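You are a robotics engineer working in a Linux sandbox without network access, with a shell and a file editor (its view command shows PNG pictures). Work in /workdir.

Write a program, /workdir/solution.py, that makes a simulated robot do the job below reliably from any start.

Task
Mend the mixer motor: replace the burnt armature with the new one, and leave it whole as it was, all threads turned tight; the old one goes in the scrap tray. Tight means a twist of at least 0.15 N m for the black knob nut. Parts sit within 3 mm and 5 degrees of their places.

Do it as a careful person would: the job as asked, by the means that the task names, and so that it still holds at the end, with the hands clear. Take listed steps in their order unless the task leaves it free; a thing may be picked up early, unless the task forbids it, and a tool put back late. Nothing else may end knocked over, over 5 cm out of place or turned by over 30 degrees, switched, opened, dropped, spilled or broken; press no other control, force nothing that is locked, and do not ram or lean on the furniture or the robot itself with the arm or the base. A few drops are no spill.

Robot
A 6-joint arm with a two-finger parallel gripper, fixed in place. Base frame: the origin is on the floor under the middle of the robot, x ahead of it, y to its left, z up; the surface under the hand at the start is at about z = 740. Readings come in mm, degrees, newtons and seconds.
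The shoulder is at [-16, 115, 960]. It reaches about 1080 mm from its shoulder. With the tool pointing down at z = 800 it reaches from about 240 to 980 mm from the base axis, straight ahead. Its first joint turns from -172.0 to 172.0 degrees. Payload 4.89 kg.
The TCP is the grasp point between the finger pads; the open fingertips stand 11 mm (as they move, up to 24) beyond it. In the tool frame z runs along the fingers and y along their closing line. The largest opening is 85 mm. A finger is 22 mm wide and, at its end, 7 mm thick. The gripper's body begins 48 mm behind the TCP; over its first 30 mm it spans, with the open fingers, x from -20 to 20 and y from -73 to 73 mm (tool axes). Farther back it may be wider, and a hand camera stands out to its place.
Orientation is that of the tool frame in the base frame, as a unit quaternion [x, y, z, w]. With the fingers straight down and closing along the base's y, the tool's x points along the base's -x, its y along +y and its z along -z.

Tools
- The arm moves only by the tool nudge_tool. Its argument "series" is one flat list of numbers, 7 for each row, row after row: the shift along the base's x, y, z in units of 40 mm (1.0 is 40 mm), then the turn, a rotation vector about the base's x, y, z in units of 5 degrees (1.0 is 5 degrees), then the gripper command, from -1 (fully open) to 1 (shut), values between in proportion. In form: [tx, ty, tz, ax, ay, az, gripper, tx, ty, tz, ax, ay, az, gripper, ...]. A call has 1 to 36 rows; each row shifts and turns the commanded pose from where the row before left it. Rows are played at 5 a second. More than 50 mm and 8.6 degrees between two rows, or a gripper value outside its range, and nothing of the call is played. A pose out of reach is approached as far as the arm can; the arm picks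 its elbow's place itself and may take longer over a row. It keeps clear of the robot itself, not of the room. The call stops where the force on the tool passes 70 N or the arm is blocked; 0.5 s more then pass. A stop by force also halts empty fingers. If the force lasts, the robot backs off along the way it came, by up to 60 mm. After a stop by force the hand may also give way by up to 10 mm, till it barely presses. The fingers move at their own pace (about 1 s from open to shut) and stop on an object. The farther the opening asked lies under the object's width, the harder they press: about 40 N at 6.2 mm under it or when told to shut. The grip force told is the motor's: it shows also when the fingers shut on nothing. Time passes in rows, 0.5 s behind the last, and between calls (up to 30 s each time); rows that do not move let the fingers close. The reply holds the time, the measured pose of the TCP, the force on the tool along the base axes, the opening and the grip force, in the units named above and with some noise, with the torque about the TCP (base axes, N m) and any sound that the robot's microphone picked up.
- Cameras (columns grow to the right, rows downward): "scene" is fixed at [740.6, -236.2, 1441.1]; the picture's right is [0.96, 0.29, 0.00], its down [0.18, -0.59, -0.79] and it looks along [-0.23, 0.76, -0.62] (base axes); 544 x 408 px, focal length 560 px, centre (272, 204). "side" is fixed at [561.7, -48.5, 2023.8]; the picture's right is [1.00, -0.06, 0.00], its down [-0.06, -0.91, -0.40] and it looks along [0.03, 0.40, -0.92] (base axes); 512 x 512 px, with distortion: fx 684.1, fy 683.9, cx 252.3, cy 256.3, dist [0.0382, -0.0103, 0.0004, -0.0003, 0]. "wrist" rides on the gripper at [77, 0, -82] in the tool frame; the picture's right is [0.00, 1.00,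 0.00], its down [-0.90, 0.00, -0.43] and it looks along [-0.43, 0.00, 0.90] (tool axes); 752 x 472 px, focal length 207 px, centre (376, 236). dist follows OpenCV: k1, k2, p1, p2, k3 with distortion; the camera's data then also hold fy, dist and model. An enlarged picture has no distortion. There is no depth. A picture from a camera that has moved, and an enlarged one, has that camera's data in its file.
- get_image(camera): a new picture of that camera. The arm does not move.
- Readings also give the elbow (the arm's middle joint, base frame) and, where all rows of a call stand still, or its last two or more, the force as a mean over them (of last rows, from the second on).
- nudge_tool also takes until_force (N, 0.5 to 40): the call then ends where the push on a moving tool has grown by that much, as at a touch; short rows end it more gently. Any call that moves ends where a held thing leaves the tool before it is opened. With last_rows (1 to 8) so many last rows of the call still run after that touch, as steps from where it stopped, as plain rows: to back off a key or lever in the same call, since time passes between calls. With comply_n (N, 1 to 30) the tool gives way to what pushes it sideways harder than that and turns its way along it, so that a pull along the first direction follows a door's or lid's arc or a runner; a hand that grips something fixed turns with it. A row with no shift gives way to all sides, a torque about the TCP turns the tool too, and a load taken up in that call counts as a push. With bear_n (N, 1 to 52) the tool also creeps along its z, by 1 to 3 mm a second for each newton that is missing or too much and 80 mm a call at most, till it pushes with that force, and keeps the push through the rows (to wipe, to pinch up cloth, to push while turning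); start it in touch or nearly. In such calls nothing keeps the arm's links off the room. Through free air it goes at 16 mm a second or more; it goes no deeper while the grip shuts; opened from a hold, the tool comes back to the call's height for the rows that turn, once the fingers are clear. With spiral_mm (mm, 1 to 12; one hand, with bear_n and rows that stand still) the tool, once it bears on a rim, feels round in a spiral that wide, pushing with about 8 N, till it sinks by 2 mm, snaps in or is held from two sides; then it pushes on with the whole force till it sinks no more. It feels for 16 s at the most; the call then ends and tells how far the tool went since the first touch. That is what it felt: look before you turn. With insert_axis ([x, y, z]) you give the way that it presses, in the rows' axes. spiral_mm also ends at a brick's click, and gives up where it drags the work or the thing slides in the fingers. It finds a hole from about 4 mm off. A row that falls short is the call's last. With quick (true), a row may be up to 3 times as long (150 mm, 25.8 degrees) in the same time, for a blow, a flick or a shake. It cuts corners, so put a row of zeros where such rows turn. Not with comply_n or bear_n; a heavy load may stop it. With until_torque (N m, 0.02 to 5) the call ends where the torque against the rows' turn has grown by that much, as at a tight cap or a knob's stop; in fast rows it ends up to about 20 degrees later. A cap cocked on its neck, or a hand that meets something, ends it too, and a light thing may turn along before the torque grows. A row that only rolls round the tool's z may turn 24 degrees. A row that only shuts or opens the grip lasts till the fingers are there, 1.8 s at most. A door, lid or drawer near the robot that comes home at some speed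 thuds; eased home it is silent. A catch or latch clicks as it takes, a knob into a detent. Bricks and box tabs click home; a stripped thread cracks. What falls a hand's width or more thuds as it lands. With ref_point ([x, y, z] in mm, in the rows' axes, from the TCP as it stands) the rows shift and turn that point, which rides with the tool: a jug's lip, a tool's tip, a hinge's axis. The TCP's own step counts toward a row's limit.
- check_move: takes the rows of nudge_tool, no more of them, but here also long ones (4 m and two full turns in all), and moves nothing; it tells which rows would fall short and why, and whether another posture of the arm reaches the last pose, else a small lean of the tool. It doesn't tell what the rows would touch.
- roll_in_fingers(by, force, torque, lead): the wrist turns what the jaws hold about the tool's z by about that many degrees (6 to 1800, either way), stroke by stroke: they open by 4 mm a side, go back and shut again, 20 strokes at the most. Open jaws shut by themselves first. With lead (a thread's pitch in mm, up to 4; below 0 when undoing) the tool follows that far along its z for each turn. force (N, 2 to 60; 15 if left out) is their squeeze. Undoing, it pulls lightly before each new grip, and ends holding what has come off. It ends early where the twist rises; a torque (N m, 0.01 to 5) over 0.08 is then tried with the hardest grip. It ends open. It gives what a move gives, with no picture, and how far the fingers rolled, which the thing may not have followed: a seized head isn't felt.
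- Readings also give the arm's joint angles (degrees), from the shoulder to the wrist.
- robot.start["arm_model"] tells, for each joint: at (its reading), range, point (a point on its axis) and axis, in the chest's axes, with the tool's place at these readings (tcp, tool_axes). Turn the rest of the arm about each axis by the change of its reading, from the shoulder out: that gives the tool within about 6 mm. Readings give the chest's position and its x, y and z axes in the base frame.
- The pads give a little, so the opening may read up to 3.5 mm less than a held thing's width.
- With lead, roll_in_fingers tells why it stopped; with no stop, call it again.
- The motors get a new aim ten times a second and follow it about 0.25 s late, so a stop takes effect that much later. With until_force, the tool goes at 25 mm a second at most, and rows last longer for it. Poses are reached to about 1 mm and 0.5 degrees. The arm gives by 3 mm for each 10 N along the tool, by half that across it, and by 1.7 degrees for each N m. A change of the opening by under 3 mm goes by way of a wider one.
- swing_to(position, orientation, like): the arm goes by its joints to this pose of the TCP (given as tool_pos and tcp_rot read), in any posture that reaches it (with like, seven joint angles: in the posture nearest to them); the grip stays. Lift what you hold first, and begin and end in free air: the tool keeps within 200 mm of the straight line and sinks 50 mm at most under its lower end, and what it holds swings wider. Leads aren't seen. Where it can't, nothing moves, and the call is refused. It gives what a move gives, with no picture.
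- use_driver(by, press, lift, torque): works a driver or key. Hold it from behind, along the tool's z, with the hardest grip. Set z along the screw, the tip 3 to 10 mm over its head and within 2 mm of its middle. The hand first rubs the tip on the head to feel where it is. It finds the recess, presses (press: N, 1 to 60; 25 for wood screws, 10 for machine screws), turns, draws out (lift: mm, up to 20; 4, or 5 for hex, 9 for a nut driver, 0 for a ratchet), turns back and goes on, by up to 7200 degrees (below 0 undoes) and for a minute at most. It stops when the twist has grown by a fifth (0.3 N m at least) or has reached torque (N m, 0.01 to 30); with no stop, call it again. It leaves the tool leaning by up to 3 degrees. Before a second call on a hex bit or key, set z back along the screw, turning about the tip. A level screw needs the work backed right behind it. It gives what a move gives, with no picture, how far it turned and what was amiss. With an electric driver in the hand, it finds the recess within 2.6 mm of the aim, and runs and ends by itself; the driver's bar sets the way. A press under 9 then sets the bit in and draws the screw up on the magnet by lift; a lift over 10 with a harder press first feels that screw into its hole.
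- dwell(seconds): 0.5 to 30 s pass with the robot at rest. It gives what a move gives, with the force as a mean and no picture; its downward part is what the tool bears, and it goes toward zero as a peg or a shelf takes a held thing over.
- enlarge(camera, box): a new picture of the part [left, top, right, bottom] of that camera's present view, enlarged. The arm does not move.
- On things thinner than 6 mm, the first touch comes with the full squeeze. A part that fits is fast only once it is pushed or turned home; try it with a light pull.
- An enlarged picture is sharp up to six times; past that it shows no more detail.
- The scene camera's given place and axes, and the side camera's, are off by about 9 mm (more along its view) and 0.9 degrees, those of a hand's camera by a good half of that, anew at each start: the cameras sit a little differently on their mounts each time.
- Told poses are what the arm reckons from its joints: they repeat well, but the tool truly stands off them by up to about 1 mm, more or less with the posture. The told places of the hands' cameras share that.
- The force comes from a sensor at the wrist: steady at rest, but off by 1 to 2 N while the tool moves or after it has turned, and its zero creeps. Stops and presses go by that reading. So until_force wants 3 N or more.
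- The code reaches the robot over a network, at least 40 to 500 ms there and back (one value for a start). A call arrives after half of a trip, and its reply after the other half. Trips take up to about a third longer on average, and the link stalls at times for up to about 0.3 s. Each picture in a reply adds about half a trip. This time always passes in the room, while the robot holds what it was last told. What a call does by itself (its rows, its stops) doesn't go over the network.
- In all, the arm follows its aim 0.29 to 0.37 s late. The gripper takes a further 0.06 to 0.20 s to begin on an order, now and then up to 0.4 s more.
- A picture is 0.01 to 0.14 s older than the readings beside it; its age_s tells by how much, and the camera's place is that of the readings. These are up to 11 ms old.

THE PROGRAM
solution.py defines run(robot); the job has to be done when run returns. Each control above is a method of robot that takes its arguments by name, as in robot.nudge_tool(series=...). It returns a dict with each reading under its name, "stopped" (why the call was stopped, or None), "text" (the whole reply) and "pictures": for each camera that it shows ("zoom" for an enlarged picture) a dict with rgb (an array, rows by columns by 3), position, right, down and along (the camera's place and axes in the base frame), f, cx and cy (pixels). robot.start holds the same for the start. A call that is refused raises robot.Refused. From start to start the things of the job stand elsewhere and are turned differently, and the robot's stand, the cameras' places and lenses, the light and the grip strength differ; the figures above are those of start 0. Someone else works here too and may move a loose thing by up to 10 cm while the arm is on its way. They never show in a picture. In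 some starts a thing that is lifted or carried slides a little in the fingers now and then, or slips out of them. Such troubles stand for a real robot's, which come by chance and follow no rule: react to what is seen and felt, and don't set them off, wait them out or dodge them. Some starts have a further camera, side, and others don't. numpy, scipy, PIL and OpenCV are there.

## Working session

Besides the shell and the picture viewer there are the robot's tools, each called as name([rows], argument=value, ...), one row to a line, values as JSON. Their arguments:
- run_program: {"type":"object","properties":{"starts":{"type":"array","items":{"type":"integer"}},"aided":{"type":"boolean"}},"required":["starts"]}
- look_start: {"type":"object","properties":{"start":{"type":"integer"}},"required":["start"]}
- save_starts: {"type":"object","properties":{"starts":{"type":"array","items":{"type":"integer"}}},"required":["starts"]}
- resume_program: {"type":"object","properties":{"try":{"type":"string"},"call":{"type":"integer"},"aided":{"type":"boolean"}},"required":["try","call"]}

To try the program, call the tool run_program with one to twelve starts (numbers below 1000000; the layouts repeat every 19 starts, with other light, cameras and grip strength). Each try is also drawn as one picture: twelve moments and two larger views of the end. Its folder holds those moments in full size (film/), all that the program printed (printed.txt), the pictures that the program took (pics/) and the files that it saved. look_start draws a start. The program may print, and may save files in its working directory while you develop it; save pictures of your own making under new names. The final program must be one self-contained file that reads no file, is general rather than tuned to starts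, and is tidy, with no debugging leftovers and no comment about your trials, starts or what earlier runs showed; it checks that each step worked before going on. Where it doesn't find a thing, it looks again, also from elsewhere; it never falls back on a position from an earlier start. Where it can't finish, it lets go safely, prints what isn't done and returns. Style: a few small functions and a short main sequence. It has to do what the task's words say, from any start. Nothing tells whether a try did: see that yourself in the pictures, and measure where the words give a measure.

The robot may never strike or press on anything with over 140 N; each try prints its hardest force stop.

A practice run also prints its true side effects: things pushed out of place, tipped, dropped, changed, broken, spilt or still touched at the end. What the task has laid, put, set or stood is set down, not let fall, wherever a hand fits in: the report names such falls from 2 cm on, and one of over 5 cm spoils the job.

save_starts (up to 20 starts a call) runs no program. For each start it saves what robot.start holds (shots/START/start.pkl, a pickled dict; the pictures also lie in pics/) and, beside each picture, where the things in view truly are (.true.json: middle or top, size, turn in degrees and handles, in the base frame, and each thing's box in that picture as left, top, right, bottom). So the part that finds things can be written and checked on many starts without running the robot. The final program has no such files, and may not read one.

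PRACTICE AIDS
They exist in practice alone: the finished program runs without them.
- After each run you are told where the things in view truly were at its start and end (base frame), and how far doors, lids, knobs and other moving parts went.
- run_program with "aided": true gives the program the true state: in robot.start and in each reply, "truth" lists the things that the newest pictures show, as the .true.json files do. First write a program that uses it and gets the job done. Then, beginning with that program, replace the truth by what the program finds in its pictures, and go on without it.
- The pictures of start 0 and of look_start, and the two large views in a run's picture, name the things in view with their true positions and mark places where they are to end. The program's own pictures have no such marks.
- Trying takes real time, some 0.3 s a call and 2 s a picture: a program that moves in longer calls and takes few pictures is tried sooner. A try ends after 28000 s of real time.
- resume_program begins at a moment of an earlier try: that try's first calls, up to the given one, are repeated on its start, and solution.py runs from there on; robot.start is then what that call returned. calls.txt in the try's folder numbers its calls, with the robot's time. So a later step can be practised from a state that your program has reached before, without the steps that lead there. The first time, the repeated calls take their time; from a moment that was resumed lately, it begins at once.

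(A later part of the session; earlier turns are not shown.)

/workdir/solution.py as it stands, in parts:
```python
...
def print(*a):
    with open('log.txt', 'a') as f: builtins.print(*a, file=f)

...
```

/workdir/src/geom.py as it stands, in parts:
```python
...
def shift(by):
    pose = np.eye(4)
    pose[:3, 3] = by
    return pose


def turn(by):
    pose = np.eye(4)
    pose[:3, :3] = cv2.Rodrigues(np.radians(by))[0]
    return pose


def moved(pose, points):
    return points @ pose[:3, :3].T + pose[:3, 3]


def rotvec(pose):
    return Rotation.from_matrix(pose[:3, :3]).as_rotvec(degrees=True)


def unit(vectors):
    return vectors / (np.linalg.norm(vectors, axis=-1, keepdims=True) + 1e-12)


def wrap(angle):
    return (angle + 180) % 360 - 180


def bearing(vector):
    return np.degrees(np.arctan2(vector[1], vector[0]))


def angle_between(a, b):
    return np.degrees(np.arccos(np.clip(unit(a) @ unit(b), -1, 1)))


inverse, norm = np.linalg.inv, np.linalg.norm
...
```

View /tmp/b.png

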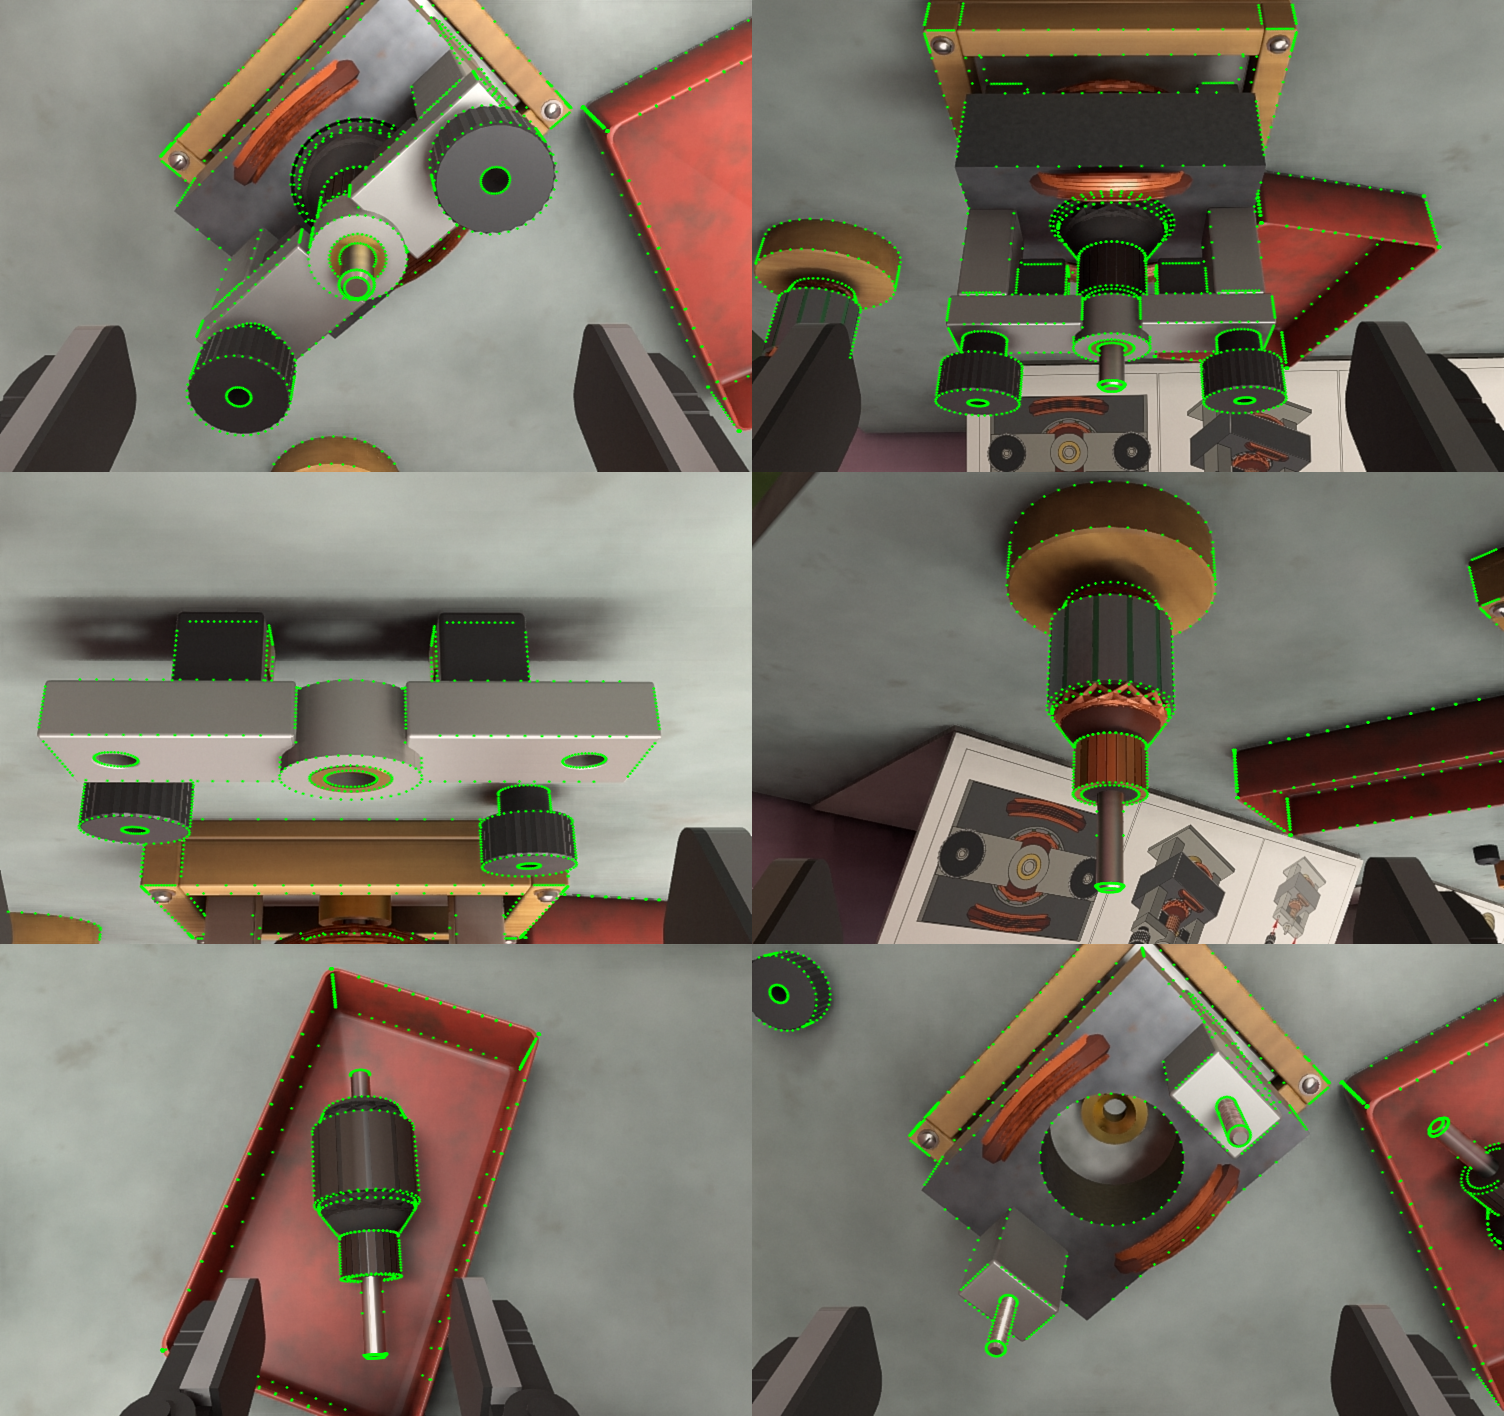

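```bash
cd /workdir
cat > src/arm.py <<'E'


# ---------------------------------------------------------------- the arm

class Mishap(Exception):
    """A step did not work out; it may be tried again."""


def hand_pose(position, heading, lean=(0, 0, 0)):
    """Fingers down, the hand camera looking along the heading, then leaned by a level rotation vector."""
    return shift(position) @ turn(lean) @ turn(Z * heading) @ turn(Y * 180)


def heading_and_lean(pose):
    lean = unit(np.cross(-Z, pose[:3, 2])) * angle_between(-Z, pose[:3, 2])
    return bearing(-(turn(-lean) @ pose)[:3, 0]), lean


class Arm:
    def __init__(self, robot):
        self.robot, self.reading, self.model = robot, robot.start, robot.start["arm_model"]
        self.chest = shift(self.reading["chest position"])
        self.chest[:3, :3] = np.transpose(self.reading["chest axes"])
        self.base = moved(self.chest, np.array(self.model["point"][0]))
        self.aim, self.opening = self.pose, self.gap

    @property
    def pose(self):
        pose = shift(self.reading["tool_pos"])
        pose[:3, :3] = Rotation.from_quat(self.reading["tcp_rot"]).as_matrix()
        return pose

    @property
    def gap(self):
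        return self.reading["finger_gap"]

    def wrist_turn(self, pose):
        """Roughly the last joint's angle at this pose."""
        return wrap(bearing(pose[:3, 3] - self.base) - 11 - heading_and_lean(pose)[0])

    def reaches(self, pose):
        """Whether the arm gets there with some room left in every joint."""
        model, goal = self.model, inverse(self.chest) @ pose
        home = shift(model["tcp"])
        home[:3, :3] = np.transpose(model["tool_axes"])
        joints, (low, high) = np.array(model["at"]), np.transpose(model["range"])
        joints[0], joints[-1] = bearing(pose[:3, 3] - self.base) - 11, self.wrist_turn(pose)
        room = np.minimum(10, (high - low) / 2)
        for _ in range(20):
            chain, hinges = np.eye(4), []
            for point, axis, angle in zip(np.array(model["point"]), np.array(model["axis"]), joints - model["at"]):
                hinges.append((moved(chain, point), chain[:3, :3] @ axis))
                chain = chain @ shift(point) @ turn(axis * angle) @ shift(-point)
            tool = chain @ home
            error = np.r_[goal[:3, 3] - tool[:3, 3], 200 * np.radians(rotvec(goal @ inverse(tool)))]
            if norm(error) < 0.5:
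                return True
            slopes = np.array([np.r_[np.cross(axis, tool[:3, 3] - point), 200 * axis] for point, axis in hinges])
            step = np.degrees(np.linalg.solve(slopes @ slopes.T + 50 * np.eye(len(joints)), slopes @ error))
            joints = np.clip(joints + step * min(1, 25 / abs(step).max()), low + room, high - room)
        return False

    def path(self, start, end, step=45.0):
        """Poses, one a row, along a straight line; the wrist turns the way that its range allows."""
        (h0, lean0), (h1, lean1) = heading_and_lean(start), heading_and_lean(end)
        rough = self.wrist_turn(start) - self.wrist_turn(end)
        sweep = rough + wrap(h1 - h0 - rough)
        way = end[:3, 3] - start[:3, 3]
        rows = int(max(norm(way) / step, (abs(sweep) + norm(lean1 - lean0)) / 8.4)) + 1
        return [hand_pose(start[:3, 3] + t * way, h0 + t * sweep, lean0 + t * (lean1 - lean0))
                for t in np.arange(1, rows + 1) / rows]

    def play(self, poses, **options):
        """Go through the poses; True if a force or a torque ended the move early."""
        for first in range(0, len(poses), 36):
            series = []
            for pose in poses[first:first + 36]:
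                series += [*(pose[:3, 3] - self.aim[:3, 3]) / 40, *rotvec(pose @ inverse(self.aim)) / 5,
                           np.clip(1 - self.opening / 42.5, -1, 1)]
                self.aim = pose
            self.reading = self.robot.nudge_tool(series=[round(float(v), 5) for v in series], **options)
            stopped, short = self.reading["stopped"], "out of reach" in self.reading["text"]
            if stopped or short or "bear_n" in options:
                self.aim = self.pose
            if short or stopped and "asked" not in stopped and "bear_n" not in options:
                raise Mishap(stopped or "a pose was out of reach")
            if stopped:
                return True
        return False

    def go(self, *waypoints, step=45.0, **options):
        legs = zip((self.aim, *waypoints), waypoints)
        return self.play([pose for start, end in legs for pose in self.path(start, end, step)], **options)

    def settle(self, pose, within=0.5):
        """Go to a pose near by and take out what the joints leave over."""
        for _ in range(4):
            self.go(pose)
            off, twist = self.pose[:3, 3] - pose[:3, 3], rotvec(self.pose @ inverse(pose))
            if norm(off[:2]) < within and norm(twist) < 0.4:
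                return
            self.aim = shift(pose[:3, 3] + 0.7 * off) @ turn(0.7 * twist) @ shift(-pose[:3, 3]) @ pose

    def grip(self, opening):
        self.opening = opening
        self.play([self.aim])
E
cat > dev/spy.py <<'E'


import pickle
np.set_printoptions(precision=2, suppress=True, linewidth=200)
def log(*a):
    with open('log.txt', 'a') as f: print(*a, file=f)
class Spy:
    """development wrapper: logs calls, saves pictures with the state and (aided) the truth"""
    def __init__(s, robot):
        s.r = robot; s.start = robot.start; s.Refused = robot.Refused; s.state = robot.start; s.n = 0
    def __getattr__(s, name):
        def call(**k):
            r = getattr(s.r, name)(**k); s.n += 1
            if 'tool_pos' in r:
                s.state = r
                known = ('clock', 'tool_pos', 'tcp_rot', 'ft_force', 'wrist_torque', 'finger_gap', 'grasp_force', 'joint', 'elbow', 'chest', 'stopped', 'mean')
                T = np.eye(4); T[:3, :3] = Rotation.from_quat(r['tcp_rot']).as_matrix(); h, l = heading_and_lean(T)
                log(s.n, name[:5], len(k.get('series', [])) // 7, {a: b for a, b in k.items() if a != 'series'} or '', 't', r['clock'], r['tool_pos'], 'h%.0f l%.1f' % (h, norm(l)), 'F', r['ft_force'], 'Tz', r['wrist_torque'][2], 'gap', r['finger_gap'], r['grasp_force'], 'j7', r['joint angles'][-1], (r['stopped'] or '')[:110].split(';')[0], [x for x in r['text'].split('\n') if not x.startswith(known)] or '')
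            for c, p in r.get('pictures', {}).items():
                q = {a: b for a, b in p.items() if a != 'rgb'}; q['png'] = cv2.imencode('.png', p['rgb'])[1]
                pickle.dump(dict(pic=q, state={a: b for a, b in s.state.items() if a not in ('pictures', 'truth')}, truth=r.get('truth'), tag=s.tag), open(f"z{s.n:03d}_{k['camera']}.pkl", 'wb'))
                log(s.n, ' pic', k['camera'], s.tag, [(t['name'][:5], *map(int, t['centre']), int(t['yaw']), t['tilt']) for t in r.get('truth', []) if 'centre' in t and t['name'][:4] in ('new ', 'bear', 'blac', 'burn', 'arma', 'scra')] or '')
            return r
        return call
    tag = ''
E
cat src/geom.py src/arm.py dev/spy.py > solution.py; cat >> solution.py <<'E'

MOUNT = shift([76.9, 0, -81.5]) @ turn(Z * 90) @ turn(X * -25.5)
def run(robot):
    robot = Spy(robot); a = Arm(robot)
    tr = {t['name']: t for t in robot.start['truth']}
    def look(p, half, tag):
        q = moved(inverse(a.pose @ MOUNT), p); u, v = q[:2] / q[2] * 207.3 + [376, 236]; h = half * 207.3 / q[2]
        robot.tag = tag
        r = robot.enlarge(camera='wrist', box=[int(max(0, u - h)), int(max(0, v - h)), int(min(752, u + h)), int(min(472, v + h))])
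        tr.update({t['name']: t for t in r['truth']})
    def at(n): return np.array(tr[n].get('centre', tr[n].get('top')), float)
    def grasp(al, spin): return shift(Z * (69.5 + 8 * np.cos(np.radians(al)) + 9.4 * abs(np.sin(np.radians(al))))) @ turn(Z * spin) @ turn(Y * (180 - al)) @ shift(-15.7 * Z)
    m = at('bearing bridge') * [1, 1, 0]; b = bearing(m - a.base); d = turn(Z * b)[:3, 0]
    a.opening = 85
    a.go(shift(Z * (1060 - a.aim[2, 3])) @ a.aim, hand_pose(m + 1040 * Z, b))
    robot.tag = 'wide'; robot.get_image(camera='wrist'); look(m + 780 * Z, 260, 'over')
    for h in (-120, 0, 110):
        a.go(hand_pose(m + 905 * Z, b + h)); look(m + 835 * Z, 62, 'motor')
    n = at('new armature') * [1, 1, 0]; P = shift(n + 746 * Z); bn = bearing(n - a.base)
    for al in (0, 10, 20, 30, 40):
        if a.reaches(shift(140 * Z) @ P @ grasp(al, bn)): break
    G = grasp(al, bn)
    try:
        a.go(shift(60 * Z) @ P @ G); look(n + 810 * Z, 62, 'new')
        n = at('new armature') * [1, 1, 0]; P = shift(n + 746 * Z)
        a.opening = 40; a.settle(shift(55 * Z) @ P @ G); a.go(P @ G, step=5, until_force=6); a.grip(0)
        a.go(shift(25 * Z) @ a.aim, step=5); look(moved(a.pose, 20 * Z), 50, 'held')
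        p = m - 150 * d + 740 * Z
        a.go(shift(115 * Z) @ a.aim, shift(p + 145 * Z) @ G); look(moved(a.pose, 20 * Z), 50, 'held')
        # lay it down: the top end leans along heading h
        h = b + 100; e = turn(Z * h)[:3, 0]
        Q = shift(p + 20 * Z - 30 * e) @ turn(Z * h) @ turn(Y * (30 + al)) @ grasp(al, 0)
        a.go(shift(130 * Z) @ Q, Q); look(moved(a.pose, 20 * Z), 50, 'held')
        a.go(shift(-35 * Z) @ Q, step=2.5, until_force=4); look(moved(a.pose, 20 * Z), 50, 'held')
        t = np.radians(np.linspace(tr['new armature']['tilt'], 86, 12))
        H = np.maximum(77 * np.cos(t) + 4 * np.sin(t), 51 * np.cos(t) + 20.5 * np.sin(t)); L = np.cumsum(H[:-1] * np.diff(t))
        a.play([shift(l * e + (hh - H[0]) * Z) @ a.aim for l, hh in zip(L, H[1:])], until_force=15); look(moved(a.pose, 20 * Z), 60, 'held')
        a.grip(40); a.opening = 85; a.go(shift(70 * Z) @ a.aim); look(at('new armature'), 75, 'lying')
        Q = shift(at('new armature')) @ turn(Z * h) @ turn(Y * 90) @ shift(-57 * Z) @ grasp(60, 0)
        a.opening = 40; a.go(shift(30 * Z) @ Q); a.go(Q, step=5, until_force=6); a.grip(0)
        a.go(shift(110 * Z) @ Q, step=12); look(moved(a.pose, 20 * Z), 60, 'held')
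        for i in range(2):
            T = a.aim.copy(); T[:3, :3] = (turn(np.cross(Z, e) * -tr['new armature']['tilt']) @ T)[:3, :3]
            a.go(T); look(moved(a.pose, 20 * Z), 60, 'held')
            if tr['new armature']['tilt'] < 3: break
        T = a.aim
        a.go(shift(105 * Z) @ T, shift(105 * Z - 100 * e) @ T); look(moved(a.pose, 20 * Z), 60, 'held')
        a.opening = 60; a.go(shift(105 * Z - 10 * e) @ T, step=25)
    except Mishap as x:
        log('MISHAP', x)
    a.opening = 85
    p = a.aim[:3, 3] * [1, 1, 0]
    if norm(p) > 800: p = p * 800 / norm(p)
    a.go(shift(Z * (960 - a.aim[2, 3])) @ a.aim, hand_pose(p + 960 * Z, b)); look(p + 750 * Z, 200, 'lost')
    robot.tag = 'scene'; robot.get_image(camera='scene')
E
```

```text
(no output)
```

run_program(starts=[1,2,3,4,5,6,8,9,11,12,13,17], aided=true)

```text
start 1: the program ran to its end; ended at 60 s after 34 calls; force stops 0; side effects: none; picture: runs/008_start1/film.png
truly, at the start (base frame, mm): new armature middle [646.0, 436.0, 803.0], turned -42.0 degrees; bearing bridge middle [468.0, 454.0, 837.0], turned -45.0 degrees; black knob nut middle [440.0, 482.0, 858.0], turned -45.0 degrees; black knob nut middle [496.0, 426.0, 858.0], turned -45.0 degrees; burnt armature middle [468.0, 454.0, 807.0], turned -45.0 degrees; mixer scrap top [491.0, 644.0, 744.0], turned 44.0 degrees
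truly, at the end (base frame, mm): new armature middle [300.0, 379.0, 759.0], turned 58.0 degrees; bearing bridge middle [468.0, 454.0, 837.0], turned -45.0 degrees; black knob nut middle [440.0, 482.0, 858.0], turned -45.0 degrees; black knob nut middle [496.0, 426.0, 858.0], turned -45.0 degrees; burnt armature middle [468.0, 454.0, 807.0], turned -45.0 degrees; mixer scrap top [491.0, 644.0, 744.0], turned 44.0 degrees; mixer motor frame middle [468.0, 454.0, 802.0], turned -45.0 degrees; lock nut middle [227.0, 673.0, 747.0], turned -45.0 degrees; scrap tray middle [491.0, 644.0, 755.0], turned 44.0 degrees; armature stand middle [646.0, 436.0, 749.0], turned -42.0 degrees; canopy middle [312.0, 744.0, 774.0], turned -45.0 degrees; thumb nut middle [186.0, 714.0, 752.0], turned -45.0 degrees

start 2: the program ran to its end; ended at 65 s after 41 calls; force stops 0; side effects: none; picture: runs/008_start2/film.png
truly, at the start (base frame, mm): new armature middle [726.0, 390.0, 803.0], turned -70.0 degrees; bearing bridge middle [503.0, 419.0, 837.0], turned -45.0 degrees; black knob nut middle [475.0, 447.0, 858.0], turned -45.0 degrees; black knob nut middle [532.0, 390.0, 858.0], turned -45.0 degrees; burnt armature middle [503.0, 419.0, 807.0], turned -45.0 degrees; mixer scrap top [524.0, 599.0, 744.0], turned 56.0 degrees; mixer motor frame middle [503.0, 419.0, 802.0], turned -45.0 degrees; lock nut middle [263.0, 638.0, 747.0], turned -45.0 degrees
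truly, at the end (base frame, mm): new armature middle [418.0, 306.0, 797.0], turned 54.0 degrees; bearing bridge middle [503.0, 419.0, 837.0], turned -45.0 degrees; black knob nut middle [475.0, 447.0, 858.0], turned -45.0 degrees; black knob nut middle [532.0, 390.0, 858.0], turned -45.0 degrees; burnt armature middle [503.0, 419.0, 807.0], turned -45.0 degrees; mixer scrap top [524.0, 599.0, 744.0], turned 56.0 degrees; mixer motor frame middle [503.0, 419.0, 802.0], turned -45.0 degrees; scrap tray middle [524.0, 599.0, 755.0], turned 56.0 degrees; lock nut middle [263.0, 638.0, 747.0], turned -45.0 degrees; canopy middle [348.0, 709.0, 774.0], turned -45.0 degrees; thumb nut middle [222.0, 679.0, 752.0], turned -45.0 degrees; armature stand middle [726.0, 390.0, 749.0], turned -70.0 degrees

start 3: the program ran to its end; ended at 67 s after 42 calls; force stops 0; side effects: none; picture: runs/008_start3/film.png
truly, at the start (base frame, mm): new armature middle [785.0, 433.0, 803.0], turned -49.0 degrees; bearing bridge middle [539.0, 383.0, 837.0], turned -45.0 degrees; black knob nut middle [511.0, 412.0, 858.0], turned -45.0 degrees; black knob nut middle [567.0, 355.0, 858.0], turned -45.0 degrees; burnt armature middle [539.0, 383.0, 807.0], turned -45.0 degrees; mixer scrap top [667.0, 515.0, 744.0], turned 133.0 degrees; mixer motor frame middle [539.0, 383.0, 802.0], turned -45.0 degrees; lock nut middle [298.0, 602.0, 747.0], turned -45.0 degrees; thumb nut middle [257.0, 643.0, 752.0], turned -45.0 degrees
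truly, at the end (base frame, mm): new armature middle [435.0, 270.0, 797.0], turned 49.0 degrees; bearing bridge middle [539.0, 383.0, 837.0], turned -45.0 degrees; black knob nut middle [511.0, 412.0, 858.0], turned -45.0 degrees; black knob nut middle [567.0, 355.0, 858.0], turned -45.0 degrees; burnt armature middle [539.0, 383.0, 807.0], turned -45.0 degrees; mixer scrap top [667.0, 515.0, 744.0], turned 133.0 degrees; mixer motor frame middle [539.0, 383.0, 802.0], turned -45.0 degrees; lock nut middle [298.0, 602.0, 747.0], turned -45.0 degrees; canopy middle [383.0, 673.0, 774.0], turned -45.0 degrees; thumb nut middle [257.0, 643.0, 752.0], turned -45.0 degrees; scrap tray middle [667.0, 515.0, 755.0], turned 133.0 degrees; thumb nut middle [218.0, 683.0, 752.0], turned -45.0 degrees

start 4: the program ran to its end; ended at 65 s after 40 calls; force stops 0; side effects: none; picture: runs/008_start4/film.png
truly, at the start (base frame, mm): new armature middle [669.0, 377.0, 803.0], turned -77.0 degrees; bearing bridge middle [468.0, 383.0, 837.0], turned -45.0 degrees; black knob nut middle [440.0, 412.0, 858.0], turned -45.0 degrees; black knob nut middle [496.0, 355.0, 858.0], turned -45.0 degrees; burnt armature middle [468.0, 383.0, 807.0], turned -45.0 degrees; mixer scrap top [498.0, 594.0, 744.0], turned -15.0 degrees; mixer motor frame middle [468.0, 383.0, 802.0], turned -45.0 degrees; armature stand middle [669.0, 377.0, 749.0], turned -77.0 degrees
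truly, at the end (base frame, mm): new armature middle [314.0, 327.0, 759.0], turned 49.0 degrees; bearing bridge middle [468.0, 383.0, 837.0], turned -45.0 degrees; black knob nut middle [440.0, 412.0, 858.0], turned -45.0 degrees; black knob nut middle [496.0, 355.0, 858.0], turned -45.0 degrees; burnt armature middle [468.0, 383.0, 807.0], turned -45.0 degrees; mixer scrap top [498.0, 594.0, 744.0], turned -15.0 degrees; mixer motor frame middle [468.0, 383.0, 802.0], turned -45.0 degrees; lock nut middle [228.0, 602.0, 747.0], turned -45.0 degrees; scrap tray middle [498.0, 594.0, 755.0], turned -15.0 degrees; canopy middle [313.0, 673.0, 774.0], turned -45.0 degrees; thumb nut middle [187.0, 643.0, 752.0], turned -45.0 degrees; armature stand middle [669.0, 377.0, 749.0], turned -77.0 degrees; thumb nut middle [147.0, 683.0, 752.0], turned -45.0 degrees

start 5: the program ran to its end; ended at 77 s after 41 calls; force stops 0; side effects: none; picture: runs/008_start5/film.png
truly, at the start (base frame, mm): new armature middle [744.0, 487.0, 803.0], turned -52.0 degrees; bearing bridge middle [468.0, 454.0, 837.0], turned -45.0 degrees; black knob nut middle [440.0, 482.0, 858.0], turned -45.0 degrees; black knob nut middle [496.0, 426.0, 858.0], turned -45.0 degrees; burnt armature middle [468.0, 454.0, 807.0], turned -45.0 degrees; mixer scrap top [565.0, 569.0, 744.0], turned 8.0 degrees
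truly, at the end (base frame, mm): new armature middle [316.0, 376.0, 759.0], turned 56.0 degrees; bearing bridge middle [468.0, 454.0, 837.0], turned -45.0 degrees; black knob nut middle [440.0, 482.0, 858.0], turned -45.0 degrees; black knob nut middle [496.0, 426.0, 858.0], turned -45.0 degrees; burnt armature middle [468.0, 454.0, 807.0], turned -45.0 degrees; mixer scrap top [565.0, 569.0, 744.0], turned 8.0 degrees; mixer motor frame middle [468.0, 454.0, 802.0], turned -45.0 degrees; scrap tray middle [565.0, 569.0, 755.0], turned 8.0 degrees; lock nut middle [227.0, 673.0, 747.0], turned -45.0 degrees; canopy middle [312.0, 744.0, 774.0], turned -45.0 degrees; thumb nut middle [186.0, 714.0, 752.0], turned -45.0 degrees

start 6: the program ran to its end; ended at 69 s after 43 calls; force stops 0; side effects: none; picture: runs/008_start6/film.png
truly, at the start (base frame, mm): new armature middle [824.0, 438.0, 803.0], turned -48.0 degrees; bearing bridge middle [574.0, 419.0, 837.0], turned -45.0 degrees; black knob nut middle [546.0, 447.0, 858.0], turned -45.0 degrees; black knob nut middle [602.0, 390.0, 858.0], turned -45.0 degrees; burnt armature middle [574.0, 419.0, 807.0], turned -45.0 degrees; mixer scrap top [617.0, 595.0, 744.0], turned 34.0 degrees; thumb nut middle [253.0, 718.0, 752.0], turned -45.0 degrees; thumb nut middle [293.0, 679.0, 752.0], turned -45.0 degrees; thumb nut middle [214.0, 758.0, 752.0], turned -45.0 degrees; lock nut middle [334.0, 638.0, 747.0], turned -45.0 degrees
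truly, at the end (base frame, mm): new armature middle [468.0, 313.0, 797.0], turned 49.0 degrees; bearing bridge middle [574.0, 419.0, 837.0], turned -45.0 degrees; black knob nut middle [546.0, 447.0, 858.0], turned -45.0 degrees; black knob nut middle [602.0, 390.0, 858.0], turned -45.0 degrees; burnt armature middle [574.0, 419.0, 807.0], turned -45.0 degrees; mixer scrap top [617.0, 595.0, 744.0], turned 34.0 degrees; mixer motor frame middle [574.0, 419.0, 802.0], turned -45.0 degrees; lock nut middle [334.0, 638.0, 747.0], turned -45.0 degrees; scrap tray middle [617.0, 595.0, 755.0], turned 34.0 degrees; canopy middle [419.0, 709.0, 774.0], turned -45.0 degrees; thumb nut middle [293.0, 679.0, 752.0], turned -45.0 degrees; thumb nut middle [253.0, 718.0, 752.0], turned -45.0 degrees

start 8: the program ran to its end; ended at 70 s after 41 calls; force stops 0; side effects: none; picture: runs/008_start8/film.png
truly, at the start (base frame, mm): new armature middle [784.0, 617.0, 803.0], turned -46.0 degrees; bearing bridge middle [503.0, 560.0, 837.0], turned -45.0 degrees; black knob nut middle [475.0, 588.0, 858.0], turned -45.0 degrees; black knob nut middle [532.0, 532.0, 858.0], turned -45.0 degrees; burnt armature middle [503.0, 560.0, 807.0], turned -45.0 degrees; mixer scrap top [446.0, 729.0, 744.0], turned 116.0 degrees; lock nut middle [263.0, 779.0, 747.0], turned -45.0 degrees; thumb nut middle [222.0, 820.0, 752.0], turned -45.0 degrees; mixer motor frame middle [503.0, 560.0, 802.0], turned -45.0 degrees; thumb nut middle [182.0, 860.0, 752.0], turned -45.0 degrees; canopy middle [348.0, 850.0, 774.0], turned -45.0 degrees; scrap tray middle [446.0, 729.0, 755.0], turned 116.0 degrees
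truly, at the end (base frame, mm): new armature middle [421.0, 437.0, 797.0], turned 57.0 degrees; bearing bridge middle [503.0, 560.0, 837.0], turned -45.0 degrees; black knob nut middle [475.0, 588.0, 858.0], turned -45.0 degrees; black knob nut middle [532.0, 532.0, 858.0], turned -45.0 degrees; burnt armature middle [503.0, 560.0, 807.0], turned -45.0 degrees; mixer scrap top [446.0, 729.0, 744.0], turned 116.0 degrees; mixer motor frame middle [503.0, 560.0, 802.0], turned -45.0 degrees; scrap tray middle [446.0, 729.0, 755.0], turned 116.0 degrees; lock nut middle [263.0, 779.0, 747.0], turned -45.0 degrees; canopy middle [348.0, 850.0, 774.0], turned -45.0 degrees; thumb nut middle [222.0, 820.0, 752.0], turned -45.0 degrees

start 9: the program ran to its end; ended at 63 s after 41 calls; force stops 0; side effects: none; picture: runs/008_start9/film.png
truly, at the start (base frame, mm): new armature middle [711.0, 444.0, 803.0], turned -37.0 degrees; bearing bridge middle [574.0, 489.0, 837.0], turned -45.0 degrees; black knob nut middle [546.0, 518.0, 858.0], turned -45.0 degrees; black knob nut middle [602.0, 461.0, 858.0], turned -45.0 degrees; burnt armature middle [574.0, 489.0, 807.0], turned -45.0 degrees; mixer scrap top [594.0, 630.0, 744.0], turned -124.0 degrees; mixer motor frame middle [574.0, 489.0, 802.0], turned -45.0 degrees
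truly, at the end (base frame, mm): new armature middle [409.0, 421.0, 759.0], turned 53.0 degrees; bearing bridge middle [574.0, 489.0, 837.0], turned -45.0 degrees; black knob nut middle [546.0, 518.0, 858.0], turned -45.0 degrees; black knob nut middle [602.0, 461.0, 858.0], turned -45.0 degrees; burnt armature middle [574.0, 489.0, 807.0], turned -45.0 degrees; mixer scrap top [594.0, 630.0, 744.0], turned -124.0 degrees; mixer motor frame middle [574.0, 489.0, 802.0], turned -45.0 degrees; scrap tray middle [594.0, 630.0, 755.0], turned -124.0 degrees; armature stand middle [711.0, 444.0, 749.0], turned -37.0 degrees; lock nut middle [334.0, 709.0, 747.0], turned -45.0 degrees; canopy middle [419.0, 779.0, 774.0], turned -45.0 degrees; thumb nut middle [293.0, 750.0, 752.0], turned -45.0 degrees

start 11: the program ran to its end; ended at 74 s after 41 calls; force stops 0; side effects: none; picture: runs/008_start11/film.png
truly, at the start (base frame, mm): new armature middle [787.0, 470.0, 803.0], turned -31.0 degrees; bearing bridge middle [539.0, 454.0, 837.0], turned -45.0 degrees; black knob nut middle [511.0, 482.0, 858.0], turned -45.0 degrees; black knob nut middle [567.0, 426.0, 858.0], turned -45.0 degrees; burnt armature middle [539.0, 454.0, 807.0], turned -45.0 degrees; mixer scrap top [612.0, 600.0, 744.0], turned -87.0 degrees; thumb nut middle [257.0, 714.0, 752.0], turned -45.0 degrees; lock nut middle [298.0, 673.0, 747.0], turned -45.0 degrees; thumb nut middle [218.0, 754.0, 752.0], turned -45.0 degrees; thumb nut middle [178.0, 793.0, 752.0], turned -45.0 degrees; canopy middle [383.0, 744.0, 774.0], turned -45.0 degrees
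truly, at the end (base frame, mm): new armature middle [445.0, 332.0, 797.0], turned 54.0 degrees; bearing bridge middle [539.0, 454.0, 837.0], turned -45.0 degrees; black knob nut middle [511.0, 482.0, 858.0], turned -45.0 degrees; black knob nut middle [567.0, 426.0, 858.0], turned -45.0 degrees; burnt armature middle [539.0, 454.0, 807.0], turned -45.0 degrees; mixer scrap top [612.0, 600.0, 744.0], turned -87.0 degrees; mixer motor frame middle [539.0, 454.0, 802.0], turned -45.0 degrees; lock nut middle [298.0, 673.0, 747.0], turned -45.0 degrees; scrap tray middle [612.0, 600.0, 755.0], turned -87.0 degrees; canopy middle [383.0, 744.0, 774.0], turned -45.0 degrees; thumb nut middle [257.0, 714.0, 752.0], turned -45.0 degrees

start 12: the program ran to its end; ended at 72 s after 42 calls; force stops 0; side effects: none; picture: runs/008_start12/film.png
truly, at the start (base frame, mm): new armature middle [730.0, 695.0, 803.0], turned -62.0 degrees; bearing bridge middle [539.0, 595.0, 837.0], turned -45.0 degrees; black knob nut middle [511.0, 624.0, 858.0], turned -45.0 degrees; black knob nut middle [567.0, 567.0, 858.0], turned -45.0 degrees; burnt armature middle [539.0, 595.0, 807.0], turned -45.0 degrees; mixer scrap top [479.0, 763.0, 744.0], turned -68.0 degrees
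truly, at the end (base frame, mm): new armature middle [459.0, 477.0, 797.0], turned 60.0 degrees; bearing bridge middle [539.0, 595.0, 837.0], turned -45.0 degrees; black knob nut middle [511.0, 624.0, 858.0], turned -45.0 degrees; black knob nut middle [567.0, 567.0, 858.0], turned -45.0 degrees; burnt armature middle [539.0, 595.0, 807.0], turned -45.0 degrees; mixer scrap top [479.0, 763.0, 744.0], turned -68.0 degrees; mixer motor frame middle [539.0, 595.0, 802.0], turned -45.0 degrees; scrap tray middle [479.0, 763.0, 755.0], turned -68.0 degrees; lock nut middle [298.0, 815.0, 747.0], turned -45.0 degrees; canopy middle [383.0, 885.0, 774.0], turned -45.0 degrees; thumb nut middle [257.0, 856.0, 752.0], turned -45.0 degrees; armature stand middle [730.0, 695.0, 749.0], turned -62.0 degrees

start 13: the program ran to its end; ended at 60 s after 40 calls; force stops 0; side effects: none; picture: runs/008_start13/film.png
truly, at the start (base frame, mm): new armature middle [781.0, 490.0, 803.0], turned -24.0 degrees; bearing bridge middle [680.0, 454.0, 837.0], turned -45.0 degrees; black knob nut middle [652.0, 483.0, 858.0], turned -45.0 degrees; black knob nut middle [708.0, 426.0, 858.0], turned -45.0 degrees; burnt armature middle [680.0, 454.0, 807.0], turned -45.0 degrees; mixer scrap top [728.0, 629.0, 744.0], turned -40.0 degrees; mixer motor frame middle [680.0, 454.0, 802.0], turned -45.0 degrees
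truly, at the end (base frame, mm): new armature middle [575.0, 352.0, 797.0], turned 92.0 degrees; bearing bridge middle [680.0, 454.0, 837.0], turned -45.0 degrees; black knob nut middle [652.0, 483.0, 858.0], turned -45.0 degrees; black knob nut middle [708.0, 426.0, 858.0], turned -45.0 degrees; burnt armature middle [680.0, 454.0, 807.0], turned -45.0 degrees; mixer scrap top [728.0, 629.0, 744.0], turned -40.0 degrees; mixer motor frame middle [680.0, 454.0, 802.0], turned -45.0 degrees; armature stand middle [781.0, 490.0, 749.0], turned -24.0 degrees; lock nut middle [440.0, 673.0, 747.0], turned -45.0 degrees; scrap tray middle [728.0, 629.0, 755.0], turned -40.0 degrees; canopy middle [524.0, 744.0, 774.0], turned -45.0 degrees; thumb nut middle [399.0, 714.0, 752.0], turned -45.0 degrees; thumb nut middle [359.0, 754.0, 752.0], turned -45.0 degrees

start 17: the program ran to its end; ended at 67 s after 41 calls; force stops 0; side effects: none; picture: runs/008_start17/film.png
truly, at the start (base frame, mm): new armature middle [709.0, 614.0, 803.0], turned -81.0 degrees; bearing bridge middle [539.0, 525.0, 837.0], turned -45.0 degrees; black knob nut middle [511.0, 553.0, 858.0], turned -45.0 degrees; black knob nut middle [567.0, 496.0, 858.0], turned -45.0 degrees; burnt armature middle [539.0, 525.0, 807.0], turned -45.0 degrees; mixer scrap top [466.0, 689.0, 744.0], turned 141.0 degrees; mixer motor frame middle [539.0, 525.0, 802.0], turned -45.0 degrees
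truly, at the end (base frame, mm): new armature middle [459.0, 402.0, 797.0], turned 9.0 degrees; bearing bridge middle [539.0, 525.0, 837.0], turned -45.0 degrees; black knob nut middle [511.0, 553.0, 858.0], turned -45.0 degrees; black knob nut middle [567.0, 496.0, 858.0], turned -45.0 degrees; burnt armature middle [539.0, 525.0, 807.0], turned -45.0 degrees; mixer scrap top [466.0, 689.0, 744.0], turned 141.0 degrees; mixer motor frame middle [539.0, 525.0, 802.0], turned -45.0 degrees; scrap tray middle [466.0, 689.0, 755.0], turned 141.0 degrees; lock nut middle [298.0, 744.0, 747.0], turned -45.0 degrees; canopy middle [383.0, 815.0, 774.0], turned -45.0 degrees; thumb nut middle [257.0, 785.0, 752.0], turned -45.0 degrees; armature stand middle [709.0, 614.0, 749.0], turned -81.0 degrees
```

```bash
cd /workdir; for d in $(ls -d runs/* | tail -12); do echo $d; grep -E "MISHAP|heard|pic wrist (held|lying|lost)" $d/log.txt | sed -E "s/ +pic wrist//; s/\[\('new a', ([^)]*)\).*/\1/; s/nudge.*j7//" | cut -c1-70| tr '\n' '|' | tr -d ','; echo; done
```

```text
runs/008_start1
16 held 646 436 828 -42 0|18 held 368 342 942 -42 0|20 held 370 341 811 68 29|22 held 370 341 791 68 30|24 held 348 356 769 62 76|27 lying 340 353 759 55 90|MISHAP stopped in row 10: the held thing left the tool; the commanded |33 lost 300 379 759 58 90|
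runs/008_start11
17 held 787 470 828 -31 0|19 held 430 351 942 -31 0|21 held 429 351 810 76 30|23 held 430 351 791 76 30|25 held 407 367 767 57 77|28 lying 402 364 759 53 90|33 held 403 363 870 53 90|35 held 366 390 850 53 0|37 held 446 331 955 53 1|38  -149.8  ['heard: thud']|40 lost 445 332 797 54 0|
runs/008_start12
18 held 730 695 828 -61 0|20 held 446 478 937 -60 2|22 held 435 483 791 49 42|24 held 435 483 783 50 44|26 held 414 495 764 59 82|29 lying 415 499 759 62 90|34 held 415 499 869 62 90|36 held 375 522 850 61 0|38 held 462 473 955 61 1|39  -144.8  ['heard: thud']|41 lost 459 477 797 60 0|
runs/008_start13
16 held 781 491 828 -24 1|18 held 559 366 942 -24 1|20 held 561 364 809 75 30|22 held 562 365 791 74 30|24 held 535 389 760 47 89|27 lying 535 389 759 46 90|32 held 535 390 863 67 68|34 held 508 416 846 92 0|36 held 580 347 951 92 0|37  -126.7  ['heard: thud']|39 lost 575 352 797 92 0|
runs/008_start17
17 held 709 614 828 -81 0|19 held 437 414 942 -81 0|21 held 433 418 803 30 40|23 held 434 418 786 30 40|25 held 409 433 762 54 86|28 lying 409 434 759 58 90|33 held 408 434 863 38 69|35 held 376 455 846 14 1|37 held 459 402 951 14 0|38  -129.3  ['heard: thud']|40 lost 459 402 797 9 0|
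runs/008_start2
17 held 726 390 828 -70 1|19 held 394 316 942 -70 1|21 held 397 314 810 44 29|23 held 396 313 791 44 29|25 held 372 332 768 49 76|28 lying 374 339 759 55 90|33 held 375 339 869 54 90|35 held 338 366 851 53 0|37 held 418 306 955 53 0|38  -151.5  ['heard: thud']|40 lost 418 306 797 54 0|
runs/008_start3
18 held 785 433 828 -49 0|20 held 422 289 942 -49 0|22 held 424 287 810 59 28|24 held 424 288 792 59 28|26 held 400 308 767 52 79|29 lying 394 305 759 47 90|34 held 395 304 870 49 90|36 held 361 335 851 49 0|38 held 435 269 955 49 0|39  -152.3  ['heard: thud']|41 lost 435 270 797 49 0|
runs/008_start4
16 held 669 378 828 -77 1|18 held 358 281 942 -77 1|20 held 357 280 811 37 29|22 held 358 281 791 38 30|24 held 336 296 771 47 66|27 lying 333 306 759 52 90|32 held 333 305 869 53 90|34 held 297 331 850 53 0|36 held 378 272 954 53 0|37  -154.4  ['heard: thud']|39 lost 314 327 759 49 90|
runs/008_start5
17 held 744 487 828 -52 0|19 held 368 342 942 -52 0|21 held 369 341 810 61 30|23 held 369 341 791 61 30|25 held 344 358 767 60 76|28 lying 340 356 759 57 90|33 held 340 355 870 58 90|35 held 303 379 850 58 0|37 held 387 326 955 58 0|38  -152.8  ['heard: thud']|40 lost 316 376 759 56 90|
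runs/008_start6
19 held 824 438 828 -48 0|21 held 457 324 942 -47 1|23 held 454 329 804 60 38|25 held 453 329 786 60 38|27 held 431 350 761 49 89|30 lying 428 346 759 48 90|35 held 429 346 869 49 90|37 held 394 376 850 50 1|39 held 470 311 954 50 1|40  -148.9  ['heard: thud']|42 lost 468 313 797 49 0|
runs/008_start8
17 held 784 618 828 -46 0|19 held 410 442 942 -46 0|21 held 397 449 796 64 50|23 held 398 449 779 64 51|25 held 380 459 763 62 84|28 lying 380 459 759 61 90|33 held 380 458 869 62 90|35 held 339 481 850 62 0|37 held 427 433 955 62 0|38  -146.6  ['heard: thud']|40 lost 421 437 797 57 0|
runs/008_start9
17 held 710 444 828 -37 0|19 held 464 386 941 -37 0|21 held 465 386 810 69 27|23 held 466 386 792 69 27|25 held 438 405 766 56 81|28 lying 434 402 759 53 90|33 held 434 402 870 54 90|35 held 397 429 850 54 1|37 held 477 369 955 54 1|38  -147.4  ['heard: thud']|40 lost 409 421 759 53 90|
```

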